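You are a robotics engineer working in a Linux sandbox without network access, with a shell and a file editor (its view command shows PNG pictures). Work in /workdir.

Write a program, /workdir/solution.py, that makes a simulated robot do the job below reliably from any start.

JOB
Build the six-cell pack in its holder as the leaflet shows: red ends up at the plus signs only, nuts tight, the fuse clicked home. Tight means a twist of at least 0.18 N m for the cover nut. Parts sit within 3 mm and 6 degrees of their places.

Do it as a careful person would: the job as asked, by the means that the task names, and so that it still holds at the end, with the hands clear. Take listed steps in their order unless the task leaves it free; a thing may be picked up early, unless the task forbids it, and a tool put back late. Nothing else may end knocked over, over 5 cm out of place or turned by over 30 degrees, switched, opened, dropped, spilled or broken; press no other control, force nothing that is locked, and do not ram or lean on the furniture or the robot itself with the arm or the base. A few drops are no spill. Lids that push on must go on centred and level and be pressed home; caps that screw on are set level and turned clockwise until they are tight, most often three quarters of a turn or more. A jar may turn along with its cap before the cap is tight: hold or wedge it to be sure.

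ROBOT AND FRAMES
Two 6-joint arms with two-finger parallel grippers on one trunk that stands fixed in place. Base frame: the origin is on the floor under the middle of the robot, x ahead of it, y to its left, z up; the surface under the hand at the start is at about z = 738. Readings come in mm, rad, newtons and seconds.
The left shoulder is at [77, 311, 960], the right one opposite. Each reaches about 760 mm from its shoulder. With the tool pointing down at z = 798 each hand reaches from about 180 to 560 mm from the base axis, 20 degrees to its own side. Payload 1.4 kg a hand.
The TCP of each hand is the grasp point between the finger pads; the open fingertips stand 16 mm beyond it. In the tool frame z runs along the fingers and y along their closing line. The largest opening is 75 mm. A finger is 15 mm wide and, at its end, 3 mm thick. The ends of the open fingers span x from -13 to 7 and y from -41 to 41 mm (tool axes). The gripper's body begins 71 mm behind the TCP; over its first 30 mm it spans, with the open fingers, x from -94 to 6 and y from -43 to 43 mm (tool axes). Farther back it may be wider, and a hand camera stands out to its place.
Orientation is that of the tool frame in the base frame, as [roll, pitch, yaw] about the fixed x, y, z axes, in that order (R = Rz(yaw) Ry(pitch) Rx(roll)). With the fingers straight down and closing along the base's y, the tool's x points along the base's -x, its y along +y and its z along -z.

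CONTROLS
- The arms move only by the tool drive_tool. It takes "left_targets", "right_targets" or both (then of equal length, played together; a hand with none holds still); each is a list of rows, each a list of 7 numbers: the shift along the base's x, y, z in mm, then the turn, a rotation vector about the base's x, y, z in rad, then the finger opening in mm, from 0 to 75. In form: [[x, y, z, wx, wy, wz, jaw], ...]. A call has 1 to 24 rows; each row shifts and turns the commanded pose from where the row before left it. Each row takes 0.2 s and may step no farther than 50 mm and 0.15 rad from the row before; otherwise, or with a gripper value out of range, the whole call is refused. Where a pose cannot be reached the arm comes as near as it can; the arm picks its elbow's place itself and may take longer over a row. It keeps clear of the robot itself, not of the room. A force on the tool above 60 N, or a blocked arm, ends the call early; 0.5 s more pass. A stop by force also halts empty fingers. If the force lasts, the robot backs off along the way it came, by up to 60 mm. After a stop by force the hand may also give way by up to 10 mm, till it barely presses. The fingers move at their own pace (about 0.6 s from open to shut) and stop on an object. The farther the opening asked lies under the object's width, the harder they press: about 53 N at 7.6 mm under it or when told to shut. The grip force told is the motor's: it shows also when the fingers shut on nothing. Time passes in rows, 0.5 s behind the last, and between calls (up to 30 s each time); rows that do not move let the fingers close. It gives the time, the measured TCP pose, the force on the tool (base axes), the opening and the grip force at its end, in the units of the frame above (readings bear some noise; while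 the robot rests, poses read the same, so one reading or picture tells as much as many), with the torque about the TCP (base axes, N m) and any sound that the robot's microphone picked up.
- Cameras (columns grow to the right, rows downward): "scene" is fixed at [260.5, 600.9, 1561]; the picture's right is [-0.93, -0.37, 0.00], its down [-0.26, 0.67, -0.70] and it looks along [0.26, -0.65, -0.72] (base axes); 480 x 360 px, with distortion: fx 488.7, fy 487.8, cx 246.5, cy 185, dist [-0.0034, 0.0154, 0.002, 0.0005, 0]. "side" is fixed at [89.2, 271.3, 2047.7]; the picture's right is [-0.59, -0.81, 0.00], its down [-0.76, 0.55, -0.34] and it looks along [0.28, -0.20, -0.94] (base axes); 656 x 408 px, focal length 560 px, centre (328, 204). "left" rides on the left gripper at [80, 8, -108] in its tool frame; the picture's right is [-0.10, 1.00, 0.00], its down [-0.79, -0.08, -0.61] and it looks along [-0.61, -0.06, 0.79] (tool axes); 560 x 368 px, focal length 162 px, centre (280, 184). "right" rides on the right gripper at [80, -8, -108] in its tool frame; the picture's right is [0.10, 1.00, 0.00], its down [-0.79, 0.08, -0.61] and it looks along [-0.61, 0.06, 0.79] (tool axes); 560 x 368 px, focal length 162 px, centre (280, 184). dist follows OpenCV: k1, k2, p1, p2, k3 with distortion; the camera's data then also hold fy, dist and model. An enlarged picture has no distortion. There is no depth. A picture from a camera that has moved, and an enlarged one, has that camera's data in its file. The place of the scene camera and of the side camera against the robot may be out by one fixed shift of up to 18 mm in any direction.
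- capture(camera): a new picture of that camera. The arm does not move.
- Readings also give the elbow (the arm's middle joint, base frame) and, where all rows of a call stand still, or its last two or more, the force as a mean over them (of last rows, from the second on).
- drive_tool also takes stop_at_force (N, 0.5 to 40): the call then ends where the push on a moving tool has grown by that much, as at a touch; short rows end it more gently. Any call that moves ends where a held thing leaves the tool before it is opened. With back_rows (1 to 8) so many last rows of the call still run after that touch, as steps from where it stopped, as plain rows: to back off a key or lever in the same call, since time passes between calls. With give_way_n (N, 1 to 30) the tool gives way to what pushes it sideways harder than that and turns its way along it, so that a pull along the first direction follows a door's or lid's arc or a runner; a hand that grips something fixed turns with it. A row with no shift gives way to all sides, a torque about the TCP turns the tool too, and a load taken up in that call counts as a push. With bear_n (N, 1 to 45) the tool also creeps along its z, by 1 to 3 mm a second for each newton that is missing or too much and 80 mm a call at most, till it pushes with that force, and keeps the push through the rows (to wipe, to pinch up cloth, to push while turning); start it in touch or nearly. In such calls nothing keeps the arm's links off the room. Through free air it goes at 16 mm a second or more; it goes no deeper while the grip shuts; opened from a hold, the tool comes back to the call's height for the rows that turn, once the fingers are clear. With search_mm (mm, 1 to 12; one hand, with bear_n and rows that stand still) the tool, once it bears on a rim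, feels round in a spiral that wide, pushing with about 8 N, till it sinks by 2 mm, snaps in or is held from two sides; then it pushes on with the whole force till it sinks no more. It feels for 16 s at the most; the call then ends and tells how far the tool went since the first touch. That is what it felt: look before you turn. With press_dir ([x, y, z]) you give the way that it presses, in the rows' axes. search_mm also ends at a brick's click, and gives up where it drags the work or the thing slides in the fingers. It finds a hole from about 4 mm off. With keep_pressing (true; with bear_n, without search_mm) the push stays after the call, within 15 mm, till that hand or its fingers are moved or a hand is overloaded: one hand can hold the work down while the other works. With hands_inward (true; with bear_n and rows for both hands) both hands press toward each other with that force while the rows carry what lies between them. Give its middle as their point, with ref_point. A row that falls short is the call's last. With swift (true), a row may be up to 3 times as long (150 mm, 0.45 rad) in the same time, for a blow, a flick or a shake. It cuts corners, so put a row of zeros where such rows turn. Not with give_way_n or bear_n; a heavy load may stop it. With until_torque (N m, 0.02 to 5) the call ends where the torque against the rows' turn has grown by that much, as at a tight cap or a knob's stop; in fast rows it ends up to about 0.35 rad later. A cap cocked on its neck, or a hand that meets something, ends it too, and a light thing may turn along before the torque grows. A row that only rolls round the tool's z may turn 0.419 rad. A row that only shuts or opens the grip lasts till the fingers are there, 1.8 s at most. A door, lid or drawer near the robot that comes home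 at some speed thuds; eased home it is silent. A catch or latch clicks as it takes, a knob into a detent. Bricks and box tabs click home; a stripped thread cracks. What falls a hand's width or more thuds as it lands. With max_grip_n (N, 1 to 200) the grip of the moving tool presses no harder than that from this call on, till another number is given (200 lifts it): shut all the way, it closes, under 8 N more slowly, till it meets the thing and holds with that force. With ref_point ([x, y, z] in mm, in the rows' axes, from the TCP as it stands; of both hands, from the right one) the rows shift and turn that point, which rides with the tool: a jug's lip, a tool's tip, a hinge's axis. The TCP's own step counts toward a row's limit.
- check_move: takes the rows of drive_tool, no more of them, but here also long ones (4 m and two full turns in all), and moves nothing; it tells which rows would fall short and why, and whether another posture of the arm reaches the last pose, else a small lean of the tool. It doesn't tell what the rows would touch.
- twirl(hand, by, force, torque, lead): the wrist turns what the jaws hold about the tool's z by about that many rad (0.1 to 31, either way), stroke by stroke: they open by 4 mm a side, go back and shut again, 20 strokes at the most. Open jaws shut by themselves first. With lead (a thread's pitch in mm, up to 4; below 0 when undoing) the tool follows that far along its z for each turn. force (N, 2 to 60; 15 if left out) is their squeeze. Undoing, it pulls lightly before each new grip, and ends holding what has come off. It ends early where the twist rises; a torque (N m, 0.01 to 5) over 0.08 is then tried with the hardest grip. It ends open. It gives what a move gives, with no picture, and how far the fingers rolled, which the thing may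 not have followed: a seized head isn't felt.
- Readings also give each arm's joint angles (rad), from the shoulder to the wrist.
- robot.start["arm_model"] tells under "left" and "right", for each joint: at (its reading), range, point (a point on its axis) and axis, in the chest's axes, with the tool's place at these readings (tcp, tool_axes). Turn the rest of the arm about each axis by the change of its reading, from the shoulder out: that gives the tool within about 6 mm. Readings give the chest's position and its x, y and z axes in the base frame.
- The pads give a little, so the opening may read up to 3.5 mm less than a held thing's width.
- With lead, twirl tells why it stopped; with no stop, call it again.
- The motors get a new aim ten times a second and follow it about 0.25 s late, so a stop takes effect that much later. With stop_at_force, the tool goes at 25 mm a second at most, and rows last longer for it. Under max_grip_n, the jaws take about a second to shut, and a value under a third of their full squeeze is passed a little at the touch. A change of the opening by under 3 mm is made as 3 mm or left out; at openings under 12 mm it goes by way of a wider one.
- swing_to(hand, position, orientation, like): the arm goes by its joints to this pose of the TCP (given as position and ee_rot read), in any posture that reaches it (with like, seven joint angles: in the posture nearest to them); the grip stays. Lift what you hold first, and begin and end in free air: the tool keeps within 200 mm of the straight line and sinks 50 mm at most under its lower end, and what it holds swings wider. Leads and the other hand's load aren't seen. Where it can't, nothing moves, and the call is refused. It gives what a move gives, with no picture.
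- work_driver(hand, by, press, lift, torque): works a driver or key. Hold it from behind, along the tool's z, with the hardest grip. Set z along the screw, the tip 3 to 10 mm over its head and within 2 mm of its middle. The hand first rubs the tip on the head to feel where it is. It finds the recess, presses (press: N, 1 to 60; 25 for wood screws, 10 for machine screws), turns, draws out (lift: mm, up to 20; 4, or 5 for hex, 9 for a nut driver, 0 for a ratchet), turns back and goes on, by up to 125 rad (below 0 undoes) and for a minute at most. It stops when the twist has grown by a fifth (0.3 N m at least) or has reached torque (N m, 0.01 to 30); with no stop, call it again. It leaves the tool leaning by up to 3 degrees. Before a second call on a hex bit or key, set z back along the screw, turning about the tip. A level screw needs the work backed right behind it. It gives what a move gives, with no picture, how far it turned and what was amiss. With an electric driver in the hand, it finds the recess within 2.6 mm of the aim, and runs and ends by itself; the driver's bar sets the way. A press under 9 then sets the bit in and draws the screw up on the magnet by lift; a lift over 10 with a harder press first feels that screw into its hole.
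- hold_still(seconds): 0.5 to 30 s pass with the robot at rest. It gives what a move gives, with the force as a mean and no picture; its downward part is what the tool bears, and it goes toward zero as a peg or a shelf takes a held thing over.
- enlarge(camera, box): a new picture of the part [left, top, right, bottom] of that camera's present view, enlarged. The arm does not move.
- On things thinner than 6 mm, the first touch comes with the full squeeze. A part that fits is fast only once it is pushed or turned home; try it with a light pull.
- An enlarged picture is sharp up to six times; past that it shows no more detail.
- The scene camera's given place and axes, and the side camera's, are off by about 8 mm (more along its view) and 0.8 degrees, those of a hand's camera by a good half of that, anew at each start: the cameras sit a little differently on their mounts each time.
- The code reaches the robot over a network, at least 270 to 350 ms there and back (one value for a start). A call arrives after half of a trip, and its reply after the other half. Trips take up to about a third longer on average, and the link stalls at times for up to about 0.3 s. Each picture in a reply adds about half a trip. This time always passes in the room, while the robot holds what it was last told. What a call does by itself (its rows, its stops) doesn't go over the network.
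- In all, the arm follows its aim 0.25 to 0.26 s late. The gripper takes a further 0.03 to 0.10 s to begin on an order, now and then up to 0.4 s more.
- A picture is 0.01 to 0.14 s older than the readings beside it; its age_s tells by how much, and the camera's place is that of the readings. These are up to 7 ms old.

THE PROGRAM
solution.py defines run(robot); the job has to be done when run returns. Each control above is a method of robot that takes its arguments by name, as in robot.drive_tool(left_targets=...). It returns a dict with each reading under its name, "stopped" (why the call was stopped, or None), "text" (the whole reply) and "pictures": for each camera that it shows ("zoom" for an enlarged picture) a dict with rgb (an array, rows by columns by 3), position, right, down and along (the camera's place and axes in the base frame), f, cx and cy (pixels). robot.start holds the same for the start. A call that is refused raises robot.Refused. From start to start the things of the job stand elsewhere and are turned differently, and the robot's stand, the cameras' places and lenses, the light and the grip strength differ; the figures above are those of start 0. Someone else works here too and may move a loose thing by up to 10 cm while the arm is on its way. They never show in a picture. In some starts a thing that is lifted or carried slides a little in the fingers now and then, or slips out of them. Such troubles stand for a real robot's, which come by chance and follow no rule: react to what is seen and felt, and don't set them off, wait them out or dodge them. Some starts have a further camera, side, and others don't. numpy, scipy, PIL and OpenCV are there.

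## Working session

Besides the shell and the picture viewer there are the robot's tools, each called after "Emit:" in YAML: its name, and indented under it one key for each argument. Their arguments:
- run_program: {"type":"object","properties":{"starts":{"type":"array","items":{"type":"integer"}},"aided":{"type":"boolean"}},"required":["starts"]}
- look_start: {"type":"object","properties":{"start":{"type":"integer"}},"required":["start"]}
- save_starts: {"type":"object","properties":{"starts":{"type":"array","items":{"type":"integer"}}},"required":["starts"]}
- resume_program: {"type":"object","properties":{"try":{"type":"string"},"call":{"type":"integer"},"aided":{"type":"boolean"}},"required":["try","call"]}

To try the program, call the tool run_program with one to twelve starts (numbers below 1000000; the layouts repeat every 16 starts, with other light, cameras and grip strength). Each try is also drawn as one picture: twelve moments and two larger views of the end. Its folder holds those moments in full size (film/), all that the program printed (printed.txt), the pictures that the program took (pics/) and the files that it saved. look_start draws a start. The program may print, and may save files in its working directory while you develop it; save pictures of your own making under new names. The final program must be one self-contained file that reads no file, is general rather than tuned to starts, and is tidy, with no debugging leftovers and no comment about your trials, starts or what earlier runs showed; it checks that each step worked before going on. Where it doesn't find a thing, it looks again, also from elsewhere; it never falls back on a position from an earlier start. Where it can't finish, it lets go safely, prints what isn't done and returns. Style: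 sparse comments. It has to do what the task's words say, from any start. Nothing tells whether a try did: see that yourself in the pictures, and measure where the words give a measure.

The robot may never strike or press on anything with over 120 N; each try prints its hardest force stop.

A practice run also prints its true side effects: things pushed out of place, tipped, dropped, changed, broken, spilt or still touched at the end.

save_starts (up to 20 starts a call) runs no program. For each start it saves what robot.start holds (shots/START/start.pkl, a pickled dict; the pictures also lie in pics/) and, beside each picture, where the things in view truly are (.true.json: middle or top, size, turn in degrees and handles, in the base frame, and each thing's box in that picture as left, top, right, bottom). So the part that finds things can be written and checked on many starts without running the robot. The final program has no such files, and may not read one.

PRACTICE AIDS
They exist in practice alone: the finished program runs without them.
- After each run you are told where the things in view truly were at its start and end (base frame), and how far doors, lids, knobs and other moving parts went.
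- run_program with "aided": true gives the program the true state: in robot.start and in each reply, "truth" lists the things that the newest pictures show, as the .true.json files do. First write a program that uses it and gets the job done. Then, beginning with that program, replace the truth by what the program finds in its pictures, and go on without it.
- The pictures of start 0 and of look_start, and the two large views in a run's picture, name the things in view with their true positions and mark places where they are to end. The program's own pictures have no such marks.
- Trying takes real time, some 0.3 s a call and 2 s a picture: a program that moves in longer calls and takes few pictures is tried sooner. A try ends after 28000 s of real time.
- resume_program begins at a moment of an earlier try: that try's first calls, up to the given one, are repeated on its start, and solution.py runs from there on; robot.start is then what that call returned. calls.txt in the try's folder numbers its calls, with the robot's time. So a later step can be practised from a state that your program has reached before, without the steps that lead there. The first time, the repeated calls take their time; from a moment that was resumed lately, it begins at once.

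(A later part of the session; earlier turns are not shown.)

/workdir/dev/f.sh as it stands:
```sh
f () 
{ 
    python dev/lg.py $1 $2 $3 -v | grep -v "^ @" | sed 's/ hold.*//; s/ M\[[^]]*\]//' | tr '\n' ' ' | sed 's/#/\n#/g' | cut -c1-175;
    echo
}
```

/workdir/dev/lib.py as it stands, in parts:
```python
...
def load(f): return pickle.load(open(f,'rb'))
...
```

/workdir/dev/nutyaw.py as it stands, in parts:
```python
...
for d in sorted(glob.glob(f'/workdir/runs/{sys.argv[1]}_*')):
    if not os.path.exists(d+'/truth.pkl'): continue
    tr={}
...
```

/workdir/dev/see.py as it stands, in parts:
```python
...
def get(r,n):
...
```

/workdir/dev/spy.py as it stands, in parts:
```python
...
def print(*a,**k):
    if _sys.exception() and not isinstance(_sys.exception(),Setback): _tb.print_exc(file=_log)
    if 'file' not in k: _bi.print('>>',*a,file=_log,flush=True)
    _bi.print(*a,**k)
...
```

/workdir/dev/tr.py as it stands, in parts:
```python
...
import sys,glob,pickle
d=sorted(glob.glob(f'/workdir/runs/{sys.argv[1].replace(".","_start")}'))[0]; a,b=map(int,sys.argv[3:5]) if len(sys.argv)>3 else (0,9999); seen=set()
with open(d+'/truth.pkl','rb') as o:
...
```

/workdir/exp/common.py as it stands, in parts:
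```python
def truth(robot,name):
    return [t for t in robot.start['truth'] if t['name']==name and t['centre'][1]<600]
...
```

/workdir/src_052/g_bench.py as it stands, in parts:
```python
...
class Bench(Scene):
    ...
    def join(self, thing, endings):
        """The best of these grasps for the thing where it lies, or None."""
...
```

```bash
cd /workdir && cat > dev/rel.py <<'E'
"""rel.py RUN.START from to names... : truth per call"""
import sys,glob,pickle
d=sorted(glob.glob(f'/workdir/runs/{sys.argv[1].replace(".","_start")}'))[0]; a,b=map(int,sys.argv[2:4]); last=None
with open(d+'/truth.pkl','rb') as o:
    while True:
        try: n,ts=pickle.load(o)
        except EOFError: break
        s=' | '.join(f"{t['name'][-5:]} {t['centre']} y{t['yaw']} t{t.get('tilt')}" for k in sys.argv[4:] for t in ts if k in t['name'])
        if a<=n<=b and s!=last and s: print(n,s)
        last=s or last
E
python dev/rel.py 053.212 575 735 cover\  "pack cover" case board | sed 's/r nut[^|]*| //g' | awk 'NR%3==0' | head -30; . dev/f.sh; f 053.212 840 888 | sed 's/feed<insert //; s/ w[0-9.]*\/[0-9]*//' | cut -c1-150; python dev/lg.py 053.212 594 598 -v | cut -c1-150;  python dev/lg.py 053.212 724 727 -v | cut -c1-150; python dev/see.py 053.212 2 1.2 596 597 725 726
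```

```text
580 cover [504.0, 77.0, 827.0] y95.0 t0 |  case [507.0, 75.0, 794.0] y-85.0 t0 | board [505.0, 78.0, 824.0] y-85.0 t0
588 cover [505.0, 77.0, 823.0] y96.0 t0 |  case [507.0, 74.0, 794.0] y-84.0 t0 | board [506.0, 78.0, 824.0] y-84.0 t0
604 cover [504.0, 77.0, 827.0] y96.0 t1 |  case [507.0, 74.0, 794.0] y-84.0 t0 | board [506.0, 78.0, 826.0] y-84.0 t2
614 cover [504.0, 77.0, 825.0] y96.0 t0 |  case [507.0, 74.0, 794.0] y-85.0 t0 | board [506.0, 78.0, 825.0] y-84.0 t2
638 cover [505.0, 77.0, 823.0] y96.0 t0 |  case [507.0, 74.0, 794.0] y-85.0 t0 | board [506.0, 78.0, 824.0] y-84.0 t0
648 cover [504.0, 77.0, 825.0] y96.0 t0 |  case [507.0, 74.0, 794.0] y-85.0 t0 | board [506.0, 78.0, 824.0] y-84.0 t1
657 cover [505.0, 77.0, 823.0] y96.0 t0 |  case [507.0, 74.0, 794.0] y-85.0 t0 | board [506.0, 78.0, 824.0] y-84.0 t0
679 cover [505.0, 77.0, 825.0] y96.0 t0 |  case [507.0, 74.0, 794.0] y-85.0 t0 | board [506.0, 78.0, 824.0] y-84.0 t0
688 cover [504.0, 77.0, 823.0] y96.0 t0 |  case [507.0, 74.0, 794.0] y-84.0 t0 | board [506.0, 78.0, 824.0] y-84.0 t0
721 cover [505.0, 78.0, 822.0] y96.0 t0 |  case [507.0, 75.0, 794.0] y-84.0 t0 | board [506.0, 78.0, 824.0] y-85.0 t0
730 cover [503.0, 80.0, 834.0] y96.0 t1 |  case [506.0, 74.0, 794.0] y-85.0 t1 | board [504.0, 79.0, 829.0] y-84.0 t7
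== 053_start212 
#840 l trim<pick n1 [361.7 -103.3 775.4] y32 t25 miss[-0.5 1.3 -1.6] F[0 1 -1]  
#841 l trim<pick n1 [361.7 -103.3 775.4] y32 t25 miss[-0.5 1.2 -1.5] F[0 0 1]  
#842 l pick<fetch grip 0 F[1 -2 1] 
#843 l pick<fetch n5 [361.7 -103.3 815.4] y32 t25 miss[-1.4 2.5 -7.4] F[2 -2 -2]  
#846 l cross<travel n31 [501.8 71.9 898] y-83 t25 miss[-0.8 1.3 -6.9] F[6 -2 -1]  
#847 r cross<watchers n22 [382.5 -32.2 965.3] y50 t45 miss[1.4 -1.8 0.5] F[-1 -1 0]   GAUGE [-4.6 0.2 105.9] [-1.7 0.6 1.4] 
#851 l n4 [499.6 68.7 876.7] y-84 t24 miss[2.4 0.1 2.8] F[7 -4 -1]   GAUGE [1.2 1.5 94.2] [0.4 -0.4 -1.3] 
#854 l n2 [498.9 69.5 869.1] y-82 t24 miss[2.4 -0.8 5] F[0 0 -1]   GAUGE [1.4 0.3 89.9] [0.3 -0.2 -0.1] 
#857 l n2 [498.6 70.7 864.2] y-82 t24 miss[1.9 -0 4.9] F[-9 4 -1]   GAUGE [0.6 -1.3 86.1] [0.3 -0 -0.8] 
#860 l n5 [500.4 71.6 848.2] y-81 t24 miss[1.9 -1.2 11.3] F[-1 1 0]   GAUGE [0.7 0.6 75.9] [0.3 0.1 0.9] 
#863 l n3 [499.4 72.2 838.7] y-82 t24 miss[3.4 -2.2 6.9] F[1 -1 0]   GAUGE [2 0.6 62.5] [-0.1 0 0.1] 
#866 l n4 [498.5 74.1 826.6] y-82 t24 miss[3 -2.6 7.1] F[0 0 0]   GAUGE [0.4 -0.4 50.3] [-0.3 0.1 0.2] 
#869 l n2 [498.6 74.5 821.8] y-83 t24 miss[2.4 -3.4 7] F[8 -1 0]   GAUGE [-0.3 0.1 44.8] [0 -0.1 -0.2] 
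#872 l n1 [498.7 74.2 820.3] y-82 t24 miss[3.5 -2.5 7.2] F[0 0 0]   GAUGE [0.3 1 44.2] [0.1 -0.2 -0.3] 
#875 l n1 [497.8 74.3 819] y-82 t24 miss[2.3 -3.4 4.5] F[8 -3 -1]   GAUGE [-0.5 -0.4 39.3] [0.1 -0.1 -0] 
#878 l n3 [498.3 73.8 810.3] y-82 t24 miss[3.5 -2.5 8.8] F[0 0 2]   GAUGE [0.3 0.8 36.3] [0.4 -0.3 0.1] 
#881 l n2 [497.6 73.9 804.3] y-82 t23 miss[3.3 -2.5 9.7] F[-2 0 1]   GAUGE [0 -0.1 31.4] [0 0.1 -0.1] 
#884 l insert<step n1 [497.6 73.9 804.3] y-82 t23 miss[3.3 -2.5 9.8] F[-2 1 1]  
#885 l let_go<insert grip 68 F[-3 1 1] 
#886 l let_go<insert n5 [497.6 73.9 863] y-82 t23 miss[1.7 -0.9 0.6] F[2 0 -1]   RISE cover 1.33 STEP 8 call 888 t=1257/1222 cpu 143 PICK nut right ea

== 053_start212
 @594 find<anchor HOLDER s0.81 n204 [496.7 99.8 749.5] [-0.3 0.1 -82.3] moved[-0.1 0.1 -0.1] 0.0s
 @594 find<anchor CASE s0.89 n309 [496.1 99.4 749.4] [-0.3 0.1 -82.1] moved[0.1 0.1 -0] 0.0s
 @594 read<feed COVER s0.75 n381 [499.7 99.4 792.7] [-0.9 0.7 96.4] moved[0.1 -0.1 -0] 0.1s
 GAUGE [0.4 0 43.6] [0.2 -0.2 0.1] hold [42.9 1.1 58.8] [-135.7 -2.2 91]
#595 l feed<insert n1 [481.8 93.4 858.2] y7 t43 miss[5.5 0.9 5.5] F[-4 5 3] M[-0.18 -0.06 -0.01] w31.8/54 {'load': -1.2}
 @596 find<anchor HOLDER s0.85 n455 [499 100.2 750.4] [0.1 0 -82.1] moved[0 -0 0] 0.0s
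 @596 find<anchor CASE s0.85 n338 [498.3 99.8 750.4] [0.1 0 -81.9] moved[-0 -0 -0] 0.0s
 @596 read<feed COVER s0.94 n457 [496.4 97.3 794.6] [0.3 0.2 98.3] moved[-1.7 -2.1 0.8] 0.1s
 @597 find<anchor HOLDER s0.79 n199 [496.8 99.8 749.2] [-0.3 0.1 -82.3] moved[0.1 0 -0.2] 0.0s
 @597 find<anchor CASE s0.91 n317 [496.2 99.4 749.2] [-0.3 0.1 -82.1] moved[0.1 0 -0.1] 0.0s
 @597 read<feed COVER s0.74 n382 [499.5 99.4 792.5] [-0.6 0.6 96.5] moved[-0.2 0 -0] 0.0s
 GAUGE [0.3 -0.2 43.7] [-0.1 -0.1 0.1] hold [43 1.1 58.7] [-135.6 -2 91]
#598 l wiggle<feed n24 [481.8 93.4 858.2] y7 t43 miss[5.9 1 5.8] F[-1 0 2] M[-0.1 -0.01 -0.04] w31.8/54 {'load': -1.2}
== 053_start212
#724 l wiggle<feed n24 [480.6 103.4 851.9] y8 t43 miss[7.2 -5.8 8.7] F[1 0 0] M[-0.01 -0.08 -0.1] w31.8/54 {'load': -1.2}
 @725 find<anchor HOLDER s0.84 n447 [499 100.2 750.4] [0.1 0 -82.1] moved[0 0 0.1] 0.0s
 @725 find<anchor CASE s0.78 n312 [498 100 750.4] [0.2 0 -81.8] moved[-0.4 0.1 0] 0.0s
 @725 read<feed COVER s0.91 n422 [496.1 100.6 790.9] [0.5 -0.4 97.9] moved[-1.6 -1.5 0.3] 0.1s
 @726 find<anchor HOLDER s0.81 n222 [496.9 100.2 749.9] [-0.3 0.2 -82.2] moved[-0.2 -1 0.4] 0.0s
 @726 find<anchor CASE s0.83 n297 [496 99.8 749.9] [-0.2 0.2 -82] moved[0.1 -0.1 0] 0.1s
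 @726 read<feed COVER s0.73 n369 [499.4 103.2 789.3] [-0.4 -0 96.1] moved[-0 0 -0] 0.0s
 GAUGE [-3 0.5 39.8] [-0.3 0.5 -0.4] hold [42.8 1.2 59] [-135.7 -2.1 91]
#727 l feed<insert n3 [479.3 101.4 842.3] y9 t43 miss[9.7 -4.4 14.7] F[3 0 0] M[0.08 0.01 -0.12] w31.8/54 {'load': -0.4}
```

View /workdir/out/a.png

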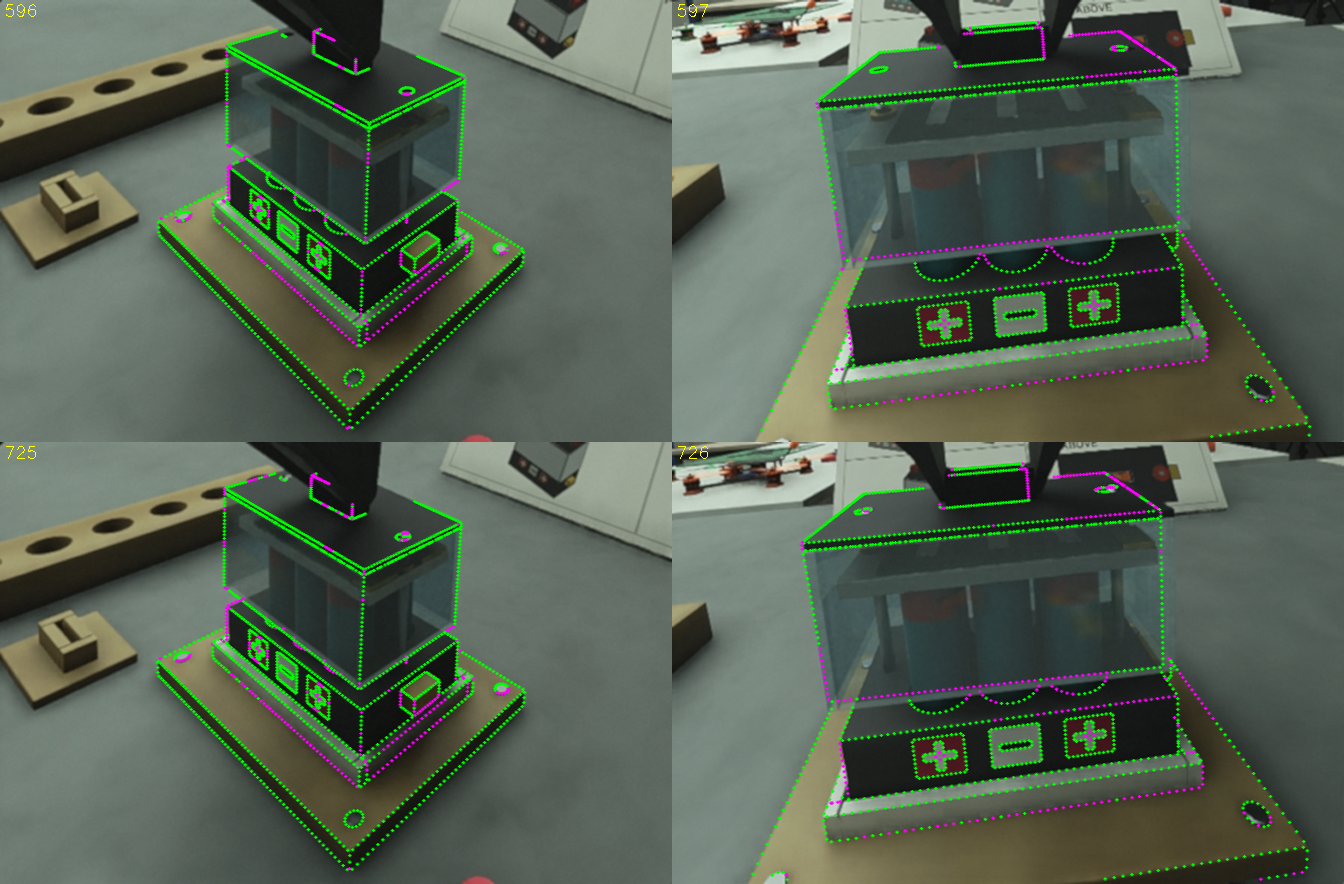

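```bash
cd /workdir; ls; wc -l src/*; cat src/e_plan.py
```

```text
dev
exp
out
pics
runs
shots
solution.py
src
src_030
src_031
src_033
src_034
src_036
src_038
src_039
src_051
src_052
start0
  131 src/a_geom.py
  330 src/b_vision.py
   67 src/c_shapes.py
  226 src/d_arm.py
  217 src/e_plan.py
  167 src/f_scene.py
  314 src/g_bench.py
  339 src/h_job.py
 1791 total


# ------------------------------------------------------ clearance and grasps

class Hull:
    """Convex pieces that stand for a body when clearances are reckoned."""

    def __init__(self, solids, step=4.0):
        most = max(len(s.offsets) for s in solids)
        self.normals = np.array([np.resize(s.normals, (most, 3)) for s in solids])
        self.offsets = np.array([np.resize(s.offsets, most) for s in solids])
        self.middles, self.radii = np.array([s.middle for s in solids]), np.array([s.radius for s in solids])
        points = []
        for s in solids:
            faces = abs(s.corners @ s.normals.T - s.offsets) < 1e-3
            for i, j in itertools.combinations(range(len(s.corners)), 2):
                if (faces[i] & faces[j]).sum() > 1:
                    a, b = s.corners[i], s.corners[j]
                    points.append(np.linspace(a, b, int(norm(a - b) / step) + 2))
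        self.points = np.unique(np.vstack(points).round(1), axis=0)
        self.middle = self.points.mean(0)
        self.radius = norm(self.points - self.middle, axis=1).max()

    def distance(self, points, within):
        points = points[norm(points - self.middle, axis=1) < self.radius + within]
        if not len(points):
            return within
        near = (norm(points.mean(0) - self.middles, axis=1) < self.radii + within + norm(np.ptp(points, axis=0)))
        planes = points @ self.normals[near].reshape(-1, 3).T - self.offsets[near].ravel()
        return planes.reshape(len(points), near.sum(), self.offsets.shape[1]).max(2).min(initial=within)

    def gap(self, T, other, at=np.eye(4), within=25.0):
        M = inv(at) @ T
        if norm(apply(M, self.middle) - other.middle) > self.radius + other.radius + within:
            return within
        return min(other.distance(apply(M, self.points), within), self.distance(apply(inv(M), other.points), within))


def slab(low, high):
    return Solid(list(itertools.product(*zip(low, high))), "table")


def prism(x, y, r, z0, z1):
    a = (np.arange(8) + 0.5) * np.pi / 4
    return Solid([(x + 1.04 * r * np.cos(t), y + 1.04 * r * np.sin(t), z) for t in a for z in (z0, z1)], "table")


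@functools.cache
def finger_hull(opening):
    return Hull(fingers(opening), 3)


def wrist_hull():
    stalk = Solid([(x, y, z + h) for x, z in ((-20, -160), (80, -108)) for y in (-12, 12) for h in (-10, 10)], "table")
    return Hull([slab((-96, -64, -101), (8, 64, -58)), prism(-44, 0, 40, -170, -101), prism(-44, 0, 62, -270, -150),
                 slab((63, -24, -125), (97, 24, -91)), stalk], 8)


WRIST = wrist_hull()
TILTS = rad(np.arange(-35, 71, 5))
PINCH = np.array([-1.5, 0, 8.5])
TIP_CORNERS = np.array([(x, y, 16) for x in (-5.5, 5.5) for y in (-1, 1)])
HAND = np.vstack([WRIST.points, finger_hull(60).points])


def resting(height, roll=0, pitch=0):
    return pose(EZ * height, rot(EY * rad(pitch)) @ rot(EX * rad(roll)))


class Kind:
    """A sort of thing.

    cues: the colour it is noticed by, and those to try if it has fallen. faces: how it may rest, the likeliest first.
    turns: the yaws that leave it looking the same. grips: (closing axis, middle, width) in its own frame. weight: in N.
    """

    def __init__(self, name, shape, solids, cues=("warm",), faces=(np.eye(4),), turns=1, grips=(), weight=0.0):
        self.name, self.shape, self.hull, self.cues, self.faces = name, shape, Hull(solids), cues, faces
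        self.turns = [flat((0, 0, 0), k * 2 * np.pi / turns) for k in range(turns)]
        self.round, self.small, self.grips, self.weight = turns > 2, self.hull.radius < 25, grips, weight


PLUS, MINUS = (Kind(name, shape, [prism(0, 0, CELL_R, 0, CELL_H)], ("cool", "cool"), [resting(0), resting(CELL_R, 90)],
                    24, [(EX, (0, 0, CELL_H - 5.5), 2 * CELL_R)], 0.65)
               for name, shape in (("red-up cell", PLUS_CELL), ("red-down cell", MINUS_CELL)))
COVER_NUT = Kind("nut", NUT, [prism(0, 0, 9, 0, NUT_H)], ("red", "red"), [resting(0), resting(8.6, 90)], 24,
                 [(EX, (0, 0, 8), 18)])
CONTACT_BOARD = Kind("contact board", BOARD, [slab((-51, -24.5, 0), (51, 24.5, 8))], ("cool", "cool", "light"),
                     [resting(0), *(resting(49, 0, 72 * s) for s in BOTH), resting(8.2, 180)], 1,
                     [(EY, (x, 0, 5), BOARD_W) for x in (0, -34, 34)], 0.2)
PACK_COVER = Kind("cover", COVER,
                  [slab((-55, -29, 0), (55, 29, COVER_H)), slab((-16.4, -5, 0), (16.4, 5, COVER_H + SOCKET_H))],
                  ("dark", "blue"), [resting(0), resting(29, 90), resting(55, 0, 90), resting(61.5, 153)], 2,
                  [(EY, (0, 0, COVER_H - 12), 58), *((EY, (32 * s, 0, 27), 58) for s in BOTH),
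                   (EX, (0, 0, COVER_H + 10), 32.7), (EY, (0, 0, COVER_H + 10), 10.5)], 0.3)
PLUG_FUSE = Kind("fuse", FUSE, [slab((-14.5, -4.5, 0), (14.5, 4.5, 20.2)), slab((-11.7, -0.5, -11.5), (11.7, 0.5, 0))],
                 ("red", "red"), [resting(4.5, 90), resting(18.5), resting(14, 120), resting(11.2, 90, 30),
                                  resting(14.5, 0, 90), resting(20.2, 180)], 2,
                 [(EX, (0, 0, 15), 29), (EX, (0, 0, 6), 29), *((EZ, (7 * s, 0, 4.35), 31.7) for s in BOTH)])
PACK_HOLDER = Kind("holder", HOLDER,
                   [slab((-80, -55, -PLATE), (80, 55, 1)), slab((-60.5, -35.6, 0), (60.5, 35.6, 9.2))])
CELL_CASE = Kind("case", CASE,
                 [slab((-55, -30, 0), (64, 30, DECK)), *(prism(POST * s, 0, 2.4, DECK, POST_TOP) for s in BOTH)])
PACK = Kind("holder with its case", HOLDER + CASE, [slab((-80, -55, -PLATE), (80, 55, 1))], faces=[resting(PLATE)])
CELL_RACK = Kind("cell block", CELL_BLOCK, [slab((-112, -26, 0), (112, 26, 26))], turns=2)
FUSE_RACK = Kind("fuse block", FUSE_BLOCK,
                 [slab((-28, -23, 0), (28, 23, 7)), slab((-18.4, -7.2, 7), (18.4, 7.2, 18.5))],
                 faces=[resting(0), resting(18.5, 180)], turns=2)


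class Thing:
    """fallen: it may lie on other things, or lean on them."""

    def __init__(self, kind, T, fallen=False):
        self.kind, self.T, self.fallen = kind, T, fallen

    @property
    def corners(self):
        return apply(self.T, corners_of(self.kind.shape))

    @property
    def middle(self):
        return apply(self.T, self.kind.hull.middle)

    @property
    def upright(self):
        return self.T[2, 2] > 0.8

    @property
    def alike(self):
        """The poses that it may just as well be said to have."""
        return [self.T @ S for S in self.kind.turns] if self.kind.round and self.upright else [self.T]


def clearance(T, opening, things, table):
    """The room (mm) round the fingers, and round the rest of the hand, at this pose."""
    tips, (x, _, z) = finger_hull(round(opening)), apply(T, WRIST.points).T
    stand = np.maximum(x - 154, np.minimum(x - 106, z - 916))
    return (min((tips.gap(T, t.kind.hull, t.T) for t in things), default=25.0),
            min([z.min() - table, stand.min(), *(WRIST.gap(T, t.kind.hull, t.T) for t in things)]))


def comfort(hand, T, opening, things, table):
    """How well a pose suits an arm: 1 is easy, under 0 won't do."""
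    free = leeway(hand, T)
    if free < 0.06 or (free := min(free, leeway(hand, shifted(T, 50 * EZ)) + 0.03)) < 0.06:
        return -1.0
    q = joints(hand, T)
    tips, rest = clearance(T, opening, things, table)
    marks = np.array([(free - 0.06) / 0.3, (q[2] - 0.6) / 0.6, (tips - 0.5) / 7, (rest - 4) / 16,
                      (0.15 - T[2, 2]) / 0.65])
    if marks.min() < 0:
        return -1.0
    strain = abs(q[4] - np.pi / 2) + abs(T[2, 0] + 0.4)
    return 0.3 + min(1.0, marks.min()) + 0.05 * np.minimum(marks, 1).sum() - 0.08 * strain


def grasps(thing):
    """(width, tool pose in the thing's frame) for each way to pinch it with the fingertips clear of the table."""
    kind, up = thing.kind, thing.T[2, :3]
    level = max((face[:3, :3] * (s, s, 1) for face in kind.faces for s in BOTH), key=lambda R: R[2] @ up)
    floor = (kind.hull.points @ up).min() + 1
    for (axis, middle, width), sign, tilt in itertools.product(kind.grips, BOTH[len(thing.alike) > 1:], TILTS):
        if abs(level[2] @ axis) < 0.5:
            across = sign * axis
            down = unit(across * (level[2] @ across) - level[2])
            G = pose(middle, np.c_[np.cross(across, down), across, down] @ rot(-EY * tilt)) @ pose(-PINCH)
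            G = shifted(G, up * max(0.0, floor - (apply(G, TIP_CORNERS * (1, width / 2 + 6, 1)) @ up).min()))
            if min(finger_hull(round(width + 4)).gap(G, kind.hull) + 0.5, WRIST.gap(G, kind.hull) - 3) > 0:
                yield width, G


def swivelled(T, angle):
    """A tool pose turned about the vertical through its pinch."""
    return turned(T, EZ * angle, apply(T, PINCH)) if angle else T


def breadth(width, swivel):
    return width / np.cos(swivel) + 22 * np.tan(abs(swivel))


def beads(hand, T):
    """An arm as a string of balls, the fingertips first: middles and radii."""
    frames = links(hand, joints(hand, T))
    elbow, wrist = frames[2][:3, 3], frames[3][:3, 3]
    middles = np.vstack([apply(T, [(-5, 0, -15), (80, 0, -108), (-35, 0, -80), (-44, 0, -170)]),
                         np.linspace(wrist, elbow, 5)])
    return middles, np.array([45, 30, 75, 60, 55, 70, 70, 70, 60])


def apart(a, b):
    return (norm(a[0][:, None] - b[0], axis=2) - a[1][:, None] - b[1]).min()


def vantage(watcher, worker, T, target, whole):
    """A pose from which one hand's camera sees what the other hand does at T, and the whole work; or None."""
    middles, radii = busy = beads(worker.hand, T)
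    own_ray, best = unit(target - apply(T, worker.eye[:3, 3])), (-np.inf, None)
    for far, rise, bearing in itertools.product((230, 280, 340), rad((25, 38)), rad(np.arange(-120, 121, 10))):
        ray = rot(EZ * bearing) @ rot(EY * rise) @ EX
        along = np.clip((target - middles[1:]) @ ray, 0, far)
        open_view = (norm(target - np.outer(along, ray) - middles[1:], axis=1) - radii[1:]).min()
        across = abs(np.sin(bearing - heading(own_ray)))
        worth = 2 * min(across, 1.5 - across) - far / 300 + min(open_view, 30) / 30
        for aside, tilt in itertools.product(rad((0, -20, 20, -35, 35)), rad((35, 45, 25, 55, 15))):
            if worth < best[0]:
                break
            P = tool((0, 0, 0), bearing + aside, tilt)
            P = shifted(P, target - far * ray - apply(P, watcher.eye[:3, 3]))
            view = View(watcher.lens, P @ watcher.eye)
            cut = 1 - view.inside(view.project(whole)).mean()
            _, down, ahead = ray @ view.T[:3, :3]
            if (worth - cut > best[0] and -0.7 * ahead < down < -0.2 * ahead and P[2, 3] > target[2] + 45
                    and leeway(watcher.hand, P) > 0.15 and joints(watcher.hand, P)[2] > 0.7
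                    and apart(beads(watcher.hand, P), busy) > 45):
                best = worth - cut, P
    return best[1]
```

```bash
cd /workdir; cat src/g_bench.py
```

```text
# ------------------------------------------------------ looking and handling

PARK = {hand: tool((250, 400 * s, 950), rad(10 * s), 0) for hand, s in SIDE.items()}
LOOKOUTS = [{hand: tool((x, y * s, z), rad(yaw * s), rad(tilt)) for hand, s in SIDE.items()}
            for x, y, z, yaw, tilt in ((300, 230, 1060, -10, 20), (400, 380, 1020, -35, 30), (420, 140, 1020, 0, 30))]
CLOSE_LOOKS = (150, 170, 0, 20), (30, 150, 35, 40), (20, 140, 80, 35), (130, 150, -50, 5), (30, 150, -35, 40)
SPARE = 11.0

# swivel: how far askew the fingers come down, to turn the thing as they shut.
# then: the other hand's plan to take it over.
Plan = collections.namedtuple("Plan", "ease arm width grasp goal swivel start then", defaults=(0, None, None))


def around(points, margin):
    return np.vstack([points + margin * d for d in (*np.eye(3), *-np.eye(3))])


class Bench(Scene):
    """The moves that are the same for every part."""

    def __init__(self, robot):
        super().__init__()
        self.robot, self.arms = robot, [Arm(robot, hand) for hand in SIDE]
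        self.tried = []

    def other(self, arm):
        return self.arms[arm is self.arms[0]]

    def cross(self, arm, T):
        """Up, across and down again."""
        load = np.vstack([HAND, *([apply(arm.hold, arm.held.kind.hull.points)] if arm.held else [])])

        def raised(P):
            lifts = np.linspace(max(0, self.table + 150 - apply(P, load)[:, 2].min()), 0, 8)
            return next((L for h in lifts if leeway(arm.hand, L := shifted(P, EZ * h)) > 0.03), P)

        A, B = raised(arm.goal), raised(T)
        path = glide(arm.goal, A, 25) + [raised(P) for P in sweep(arm.hand, A, B, 36)] + glide(B, T, 25)
        arm.play(path, [NO_LOAD] * len(path))
        if arm.adrift:
            arm.relax(adrift=bool(arm.held))
            arm.move(T)

    def park(self, arm):
        if norm(arm.goal - PARK[arm.hand]) > 40:
            self.cross(arm, PARK[arm.hand])

    def travel(self, arm, T):
        if not self.other(arm).held:
            self.park(self.other(arm))
        self.cross(arm, T)

    def overlook(self, lookout):
        for arm in sorted(self.arms, key=lambda a: a.goal[1, 3] * SIDE[a.hand]):
            self.cross(arm, lookout[arm.hand])
            arm.grip(75)
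        return [arm.panorama() for arm in self.arms]

    def survey(self, views=None):
        """Finds all loose things, from further lookouts while any is lacking, and then with less and less to go by."""
        seen = [views or self.overlook(LOOKOUTS[0])]
        self.loose = [thing for thing in self.loose if self.proof(seen[0], thing) > 0.6]
        self.take_stock(seen[0], 0.62)
        for lookout in LOOKOUTS[1:]:
            if any(map(self.lacking, STOCK)):
                seen.insert(0, self.overlook(lookout))
                self.take_stock(seen[0], 0.62)
        for (level, fallen), views in itertools.product(((0.54, False), (0.62, True), (0.5, True)), seen):
            self.take_stock(views, level, fallen)

    def get_bearings(self):
        """Finds the holder, learns the arms' errors on it, and finds the parts."""
        self.built, self.loose, calibration = [], [], Calibration(self.arms)
        for lookout in LOOKOUTS:
            views = self.overlook(lookout)
            for view in views:
                if pack := next(self.search([view], PACK, 0.6), None):
                    others = self.scenery(view, pack.middle)
                    calibration.add(view, refine([view], PACK.shape, pack.T, spread(10, 3), others))
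            if calibration.holder is not None:
                break
        else:
            raise Setback("the holder is nowhere to be seen")
        for arm in self.arms:
            self.calibrate(arm, calibration)
        self.built = [Thing(PACK_HOLDER, calibration.holder), Thing(CELL_CASE, calibration.holder)]
        self.table = calibration.holder[2, 3] - PLATE
        self.survey([view.arm.view(view.picture) for view in views])

    def calibrate(self, arm, calibration):
        arm.grip(30)
        view = arm.look(apply(arm.T, [(0, -25, 25), (0, 25, 25), (10, 0, -25), (-30, 0, -10)]))
        fit = locate(view, fingers(arm.width), [view.tool], spread(5, 0.6, view.tool, view.T), 14)
        if not fit.good:
            raise Setback(f"the {arm.hand} camera does not show the fingers")
        calibration.add(view, fit, on_hand=True)
        arm.jaw, side, sightings = 75.0, SIDE[arm.hand], 0
        for back, up, yaw, tilt in CLOSE_LOOKS:
            middle = calibration.holder[:3, 3]
            ahead = unit((middle - (60, 300 * side, 0)) * (1, 1, 0))
            poses = (tool(middle - (back + more) * ahead + up * EZ,
                          heading(ahead) + rad(yaw * side) * (1 - more / 300), rad(tilt))
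                     for more in range(0, 200, 20))
            if (T := next((P for P in poses if leeway(arm.hand, P) > 0.15), None)) is not None:
                self.travel(arm, T)
                view, fit = arm.look(apply(calibration.holder, corners_of(PACK.shape)), 12), Fit(calibration.holder)
                for slack in 25, 8:
                    cov = spread(8, 3, fit.T, view.tool) + spread(5, 1)
                    fit = locate(view, PACK.shape, [fit.T], cov, slack, self.scenery(view, middle))
                if fit.score > 0.65:
                    calibration.add(view, fit)
                    sightings += 1
        if sightings < 2:
            raise Setback(f"the {arm.hand} camera does not show the holder")

    def ease(self, thing, arm, width, T):
        """A grasp counts for less each time that one like it has been tried."""
        tries = sum(a is arm and norm((P - T) * (60, 60, 60, 1)) < 25 for a, P in self.tried)
        return comfort(arm.hand, T, width + 7, self.rest(thing), self.table) * 0.7**tries

    def endings(self, thing, goals, swivels=(0,)):
        """Every grasp that can hold the thing at one of the goals. Square ones at its middle count most."""
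        plans = []
        for arm, (width, G), swivel in itertools.product(self.arms, grasps(thing), swivels):
            if (wide := breadth(width, swivel)) < 67:
                ease, T = max(((self.ease(thing, arm, wide, swivelled(T @ G, swivel)), T) for T in goals), key=FIRST)
                merit = np.exp(-4 * abs(swivel) - abs(apply(G, PINCH)[0]) / 120)
                plans.append(Plan(ease * merit, arm, width, G, T, swivel))
        return [p for p in plans if p.ease > 0]

    def deliveries(self, thing, goals):
        """The same and, as the board has room for two hands, the grasps that hold it out for the other to take."""
        way, relays = WAYS[thing.kind], []
        endings = [plan for plan in self.endings(thing, goals)
                   if leeway(plan.arm.hand, shifted(plan.goal @ plan.grasp, EZ * (way.clear - way.stop))) > 0.08]
        for T in (flat((400, 0, self.table + 130), s * np.pi / 2) for s in BOTH if thing.kind is CONTACT_BOARD):
            def margin(plan):
                return (apply(T @ plan.grasp, HAND)[:, 1] * SIDE[plan.arm.hand]).min()

            takers = [(margin(plan), plan) for plan in sorted(endings, key=FIRST, reverse=True)]
            for first in self.endings(thing, [T]):
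                need = 15 - margin(first)
                if then := next((plan for room, plan in takers if plan.arm is not first.arm and room > need), None):
                    relays.append(first._replace(ease=0.6 * min(first.ease, then.ease), then=then))
        return endings + relays

    def join(self, thing, endings):
        """The best of these grasps for the thing where it lies, or None."""
        best = None
        for plan in sorted(endings, key=FIRST, reverse=True):
            if best and plan.ease + 0.2 * (plan.ease + 1.5) < best.ease:
                break
            for T in thing.alike:
                here = self.ease(thing, plan.arm, plan.width, T @ plan.grasp)
                ease = min(here, plan.ease) + 0.2 * (here + plan.ease)
                if here > 0 and (best is None or ease > best.ease):
                    best = plan._replace(ease=ease, start=T)
        return best

    def free_places(self, kind, face):
        yaws = range(0, 360, 30 * len(Thing(kind, face).alike))
        for x, y, yaw in itertools.product(range(290, 500, 50), range(-300, 301, 60), yaws):
            T = flat((x, y, self.table), rad(yaw)) @ face
            if all(kind.hull.gap(T, t.kind.hull, t.T, 31) > 30 for t in self.rest()):
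                yield T

    def stopover(self, thing, goals):
        """A plan that sets the thing down where it can be taken up again for one of the goals, or None."""
        kind, best = thing.kind, None
        takings = self.endings(thing, thing.alike, (0,) if len(thing.alike) > 1 else rad((0, -12, 12, -24, 24)))
        if len(kind.turns) == 2 and not thing.upright:
            takings += [p._replace(grasp=kind.turns[1] @ p.grasp, goal=p.goal @ kind.turns[1]) for p in takings]
        lying = max(kind.faces, key=lambda face: face[2, :3] @ thing.T[2, :3])
        for face in (kind.faces[0], lying)[lying is kind.faces[0]:]:
            trial = Thing(kind, face)
            endings = self.deliveries(trial, goals)
            onward = [self.join(Thing(kind, T), endings) for T in self.free_places(kind, face)]
            for second in sorted(filter(None, onward), key=FIRST, reverse=True)[:120]:
                if best and second.ease < best.ease + 0.02:
                    break
                trial.T = second.start
                first = self.join(trial, takings)
                if first and (best is None or first.ease > best.ease):
                    best = first._replace(ease=min(first.ease, second.ease))
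            if best and best.ease > 0.7:
                break
        best = best or self.righting(thing, takings, lying)
        return best and best._replace(start=best.goal, goal=best.start)

    def righting(self, thing, takings, lying):
        """The grasp and the handy place with which an overturned thing comes part of the way up, or at least nearer."""
        for face in [*itertools.takewhile(lambda face: face is not lying, thing.kind.faces), lying]:
            plans = [self.join(Thing(thing.kind, T), takings) for T in self.free_places(thing.kind, face)
                     if norm(T[:2, 3] - (390, 0)) < 135]
            if any(plans):
                return max(filter(None, plans), key=FIRST)._replace(ease=0.01)
        return None

    def sight(self, arm, thing, slack):
        """Looks closely at a loose thing."""
        kind, view = thing.kind, arm.look(around(thing.corners, slack))
        cov = on_table(thing.T, slack, 2.5, 4 if kind is PLUG_FUSE else 0.5,
                       0.1 if len(thing.alike) > 1 else 0.5 * slack, thing.fallen)
        others, ray = self.scenery(view, thing.middle, thing), unit(thing.middle - view.T[:3, 3])
        yaws, depths = (0,) if len(thing.alike) > 1 else rad((0, -4, 4)), (0,) if kind.small else (0, -6, 6)
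        fit, T = locate(view, kind.shape, [thing.T], cov, slack, others), thing.T
        for _ in range(1 if kind.small else 2):
            guesses = [shifted(turned(T, EZ * yaw, thing.middle), ray * depth) for yaw in yaws for depth in depths]
            fit = max(fit, locate(view, kind.shape, guesses, cov, 4, others, 4), key=lambda f: f.score)
            T = fit.T
        if not fit.good:
            self.loose.remove(thing)
            self.loose += itertools.islice(self.search([view], kind, 0.55), 1)
            raise Setback(f"the {kind.name} is not as it was seen")
        thing.T = fit.T
        if self.tell_apart([view], thing):
            raise Setback(f"the {kind.name} is the other way round")

    def sight_held(self, arm, slack=9):
        """Brings the held thing's pose in the fingers up to date."""
        thing = arm.held
        arm.check_grip()
        view = arm.look(around(apply(arm.T @ arm.hold, corners_of(thing.kind.shape)), slack))
        pinch, T = view.tool @ pose(PINCH), view.tool @ arm.hold
        others = self.scenery(view, pinch[:3, 3], thing)
        guesses = [turned(T, axis * rad(a), pinch[:3, 3])
                   for axis in (pinch[:3, 1], EZ)[:2 - thing.kind.round] for a in range(-24, 25, 8)]
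        fit = locate(view, thing.kind.shape, [T], spread(2, 2, T, pinch), 4, others, 2)
        slid = locate(view, thing.kind.shape, guesses, spread((slack, 4, slack), (3, 5, 3), T, pinch), slack, others, 4)
        if slid.score > fit.score + 0.08 and slid.count > fit.count:
            fit = slid
        if not fit.good:
            raise Setback(f"the {thing.kind.name} is not in the fingers as it was taken")
        arm.hold = inv(view.tool) @ fit.T

    def pick(self, thing, plan):
        arm, wide = plan.arm, breadth(plan.width, plan.swivel)
        G = inv(plan.start) @ swivelled(plan.start @ plan.grasp, plan.swivel)
        room, _ = clearance(plan.start @ G, wide + 7, self.rest(thing), self.table)
        thing.T, arm.jaw = plan.start, min(75.0, wide + min(20, room + 4))
        across = (thing.T @ G)[:3, 1]
        depth = thing.corners[:, 2].max() - apply(thing.T @ G, TIP_CORNERS)[:, 2].min()
        over = (EZ - across * across[2]) * (depth + 12)
        self.travel(arm, shifted(thing.T @ G, over + 30 * EZ))
        self.tried.append((arm, thing.T @ G))
        self.sight(arm, thing, 16)
        arm.move(shifted(thing.T @ G, over), 10)
        arm.trim()
        self.sight(arm, thing, 4)
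        arm.move(thing.T @ G, 8)
        arm.trim(1.2)
        if thing.kind is PLUG_FUSE:
            arm.shift(-3 * EZ)
        arm.held, arm.hold = thing, inv(swivelled(arm.T, -plan.swivel)) @ thing.T
        arm.grip(0)
        if not 0.55 * plan.width < arm.width < wide + 2:
            arm.let_go(SPARE)
            raise Setback(f"the fingers missed the {thing.kind.name}")
        if self.other(arm).held:
            self.other(arm).let_go(SPARE)
            self.park(self.other(arm))
        arm.shift(40 * EZ, 10)
        self.sight_held(arm)

    def set_down(self, arm, T):
        self.travel(arm, shifted(T @ inv(arm.hold), 50 * EZ))
        with contextlib.suppress(Setback):
            self.sight_held(arm)
        P = T @ inv(arm.hold)
        arm.move(shifted(P, EZ * max(8, self.table + 12 - apply(P, WRIST.points)[:, 2].min())), 8)
        arm.trim()
        arm.shift(-10 * EZ, 4)
        arm.check_grip()
        arm.held.T, arm.held.fallen = T, False
        arm.let_go(SPARE)

    def fetch(self, kind, goals):
        """Picks up a part so that it can go to one of the goals, after setting it down elsewhere if need be."""
        for again in True, True, True, False:
            things = [t for t in self.loose if t.kind is kind]
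            if not things:
                raise Setback(f"no {kind.name} is to be seen")
            ways = [(plan.ease, t, plan) for t in things if (plan := self.join(t, self.deliveries(t, goals)))]
            ease, thing, plan = max(ways, key=FIRST, default=(0, things[0], None))
            detour = again and ease < 1 and self.stopover(thing, goals)
            if detour and detour.ease > 1.5 * ease:
                self.pick(thing, detour)
                self.set_down(detour.arm, detour.goal)
            elif plan:
                self.pick(thing, plan)
                if plan.then:
                    self.travel(plan.arm, plan.goal @ inv(plan.arm.hold))
                    self.pick(thing, plan.then._replace(start=plan.arm.T @ plan.arm.hold))
                return plan.then or plan
            else:
                break
        raise Setback(f"no hand can take the {kind.name} as it lies")

    def withdraw(self):
        """Puts down what the hands hold and parks them."""
        for arm in sorted(self.arms, key=lambda a: a.jaw, reverse=True):
            with contextlib.suppress(Stopped):
                if arm.held:
                    arm.shift(EZ, rows=5)
            if arm.held and arm.width > 5:
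                thing, grasp = arm.held, inv(arm.hold)
                places = ((self.ease(thing, arm, arm.width, T @ grasp) / 3**rank, T)
                          for rank, face in enumerate(thing.kind.faces) for T in self.free_places(thing.kind, face))
                self.set_down(arm, max(places, key=FIRST)[1])
            elif arm.jaw == 0:
                arm.let_go(SPARE)
            self.park(arm)
```

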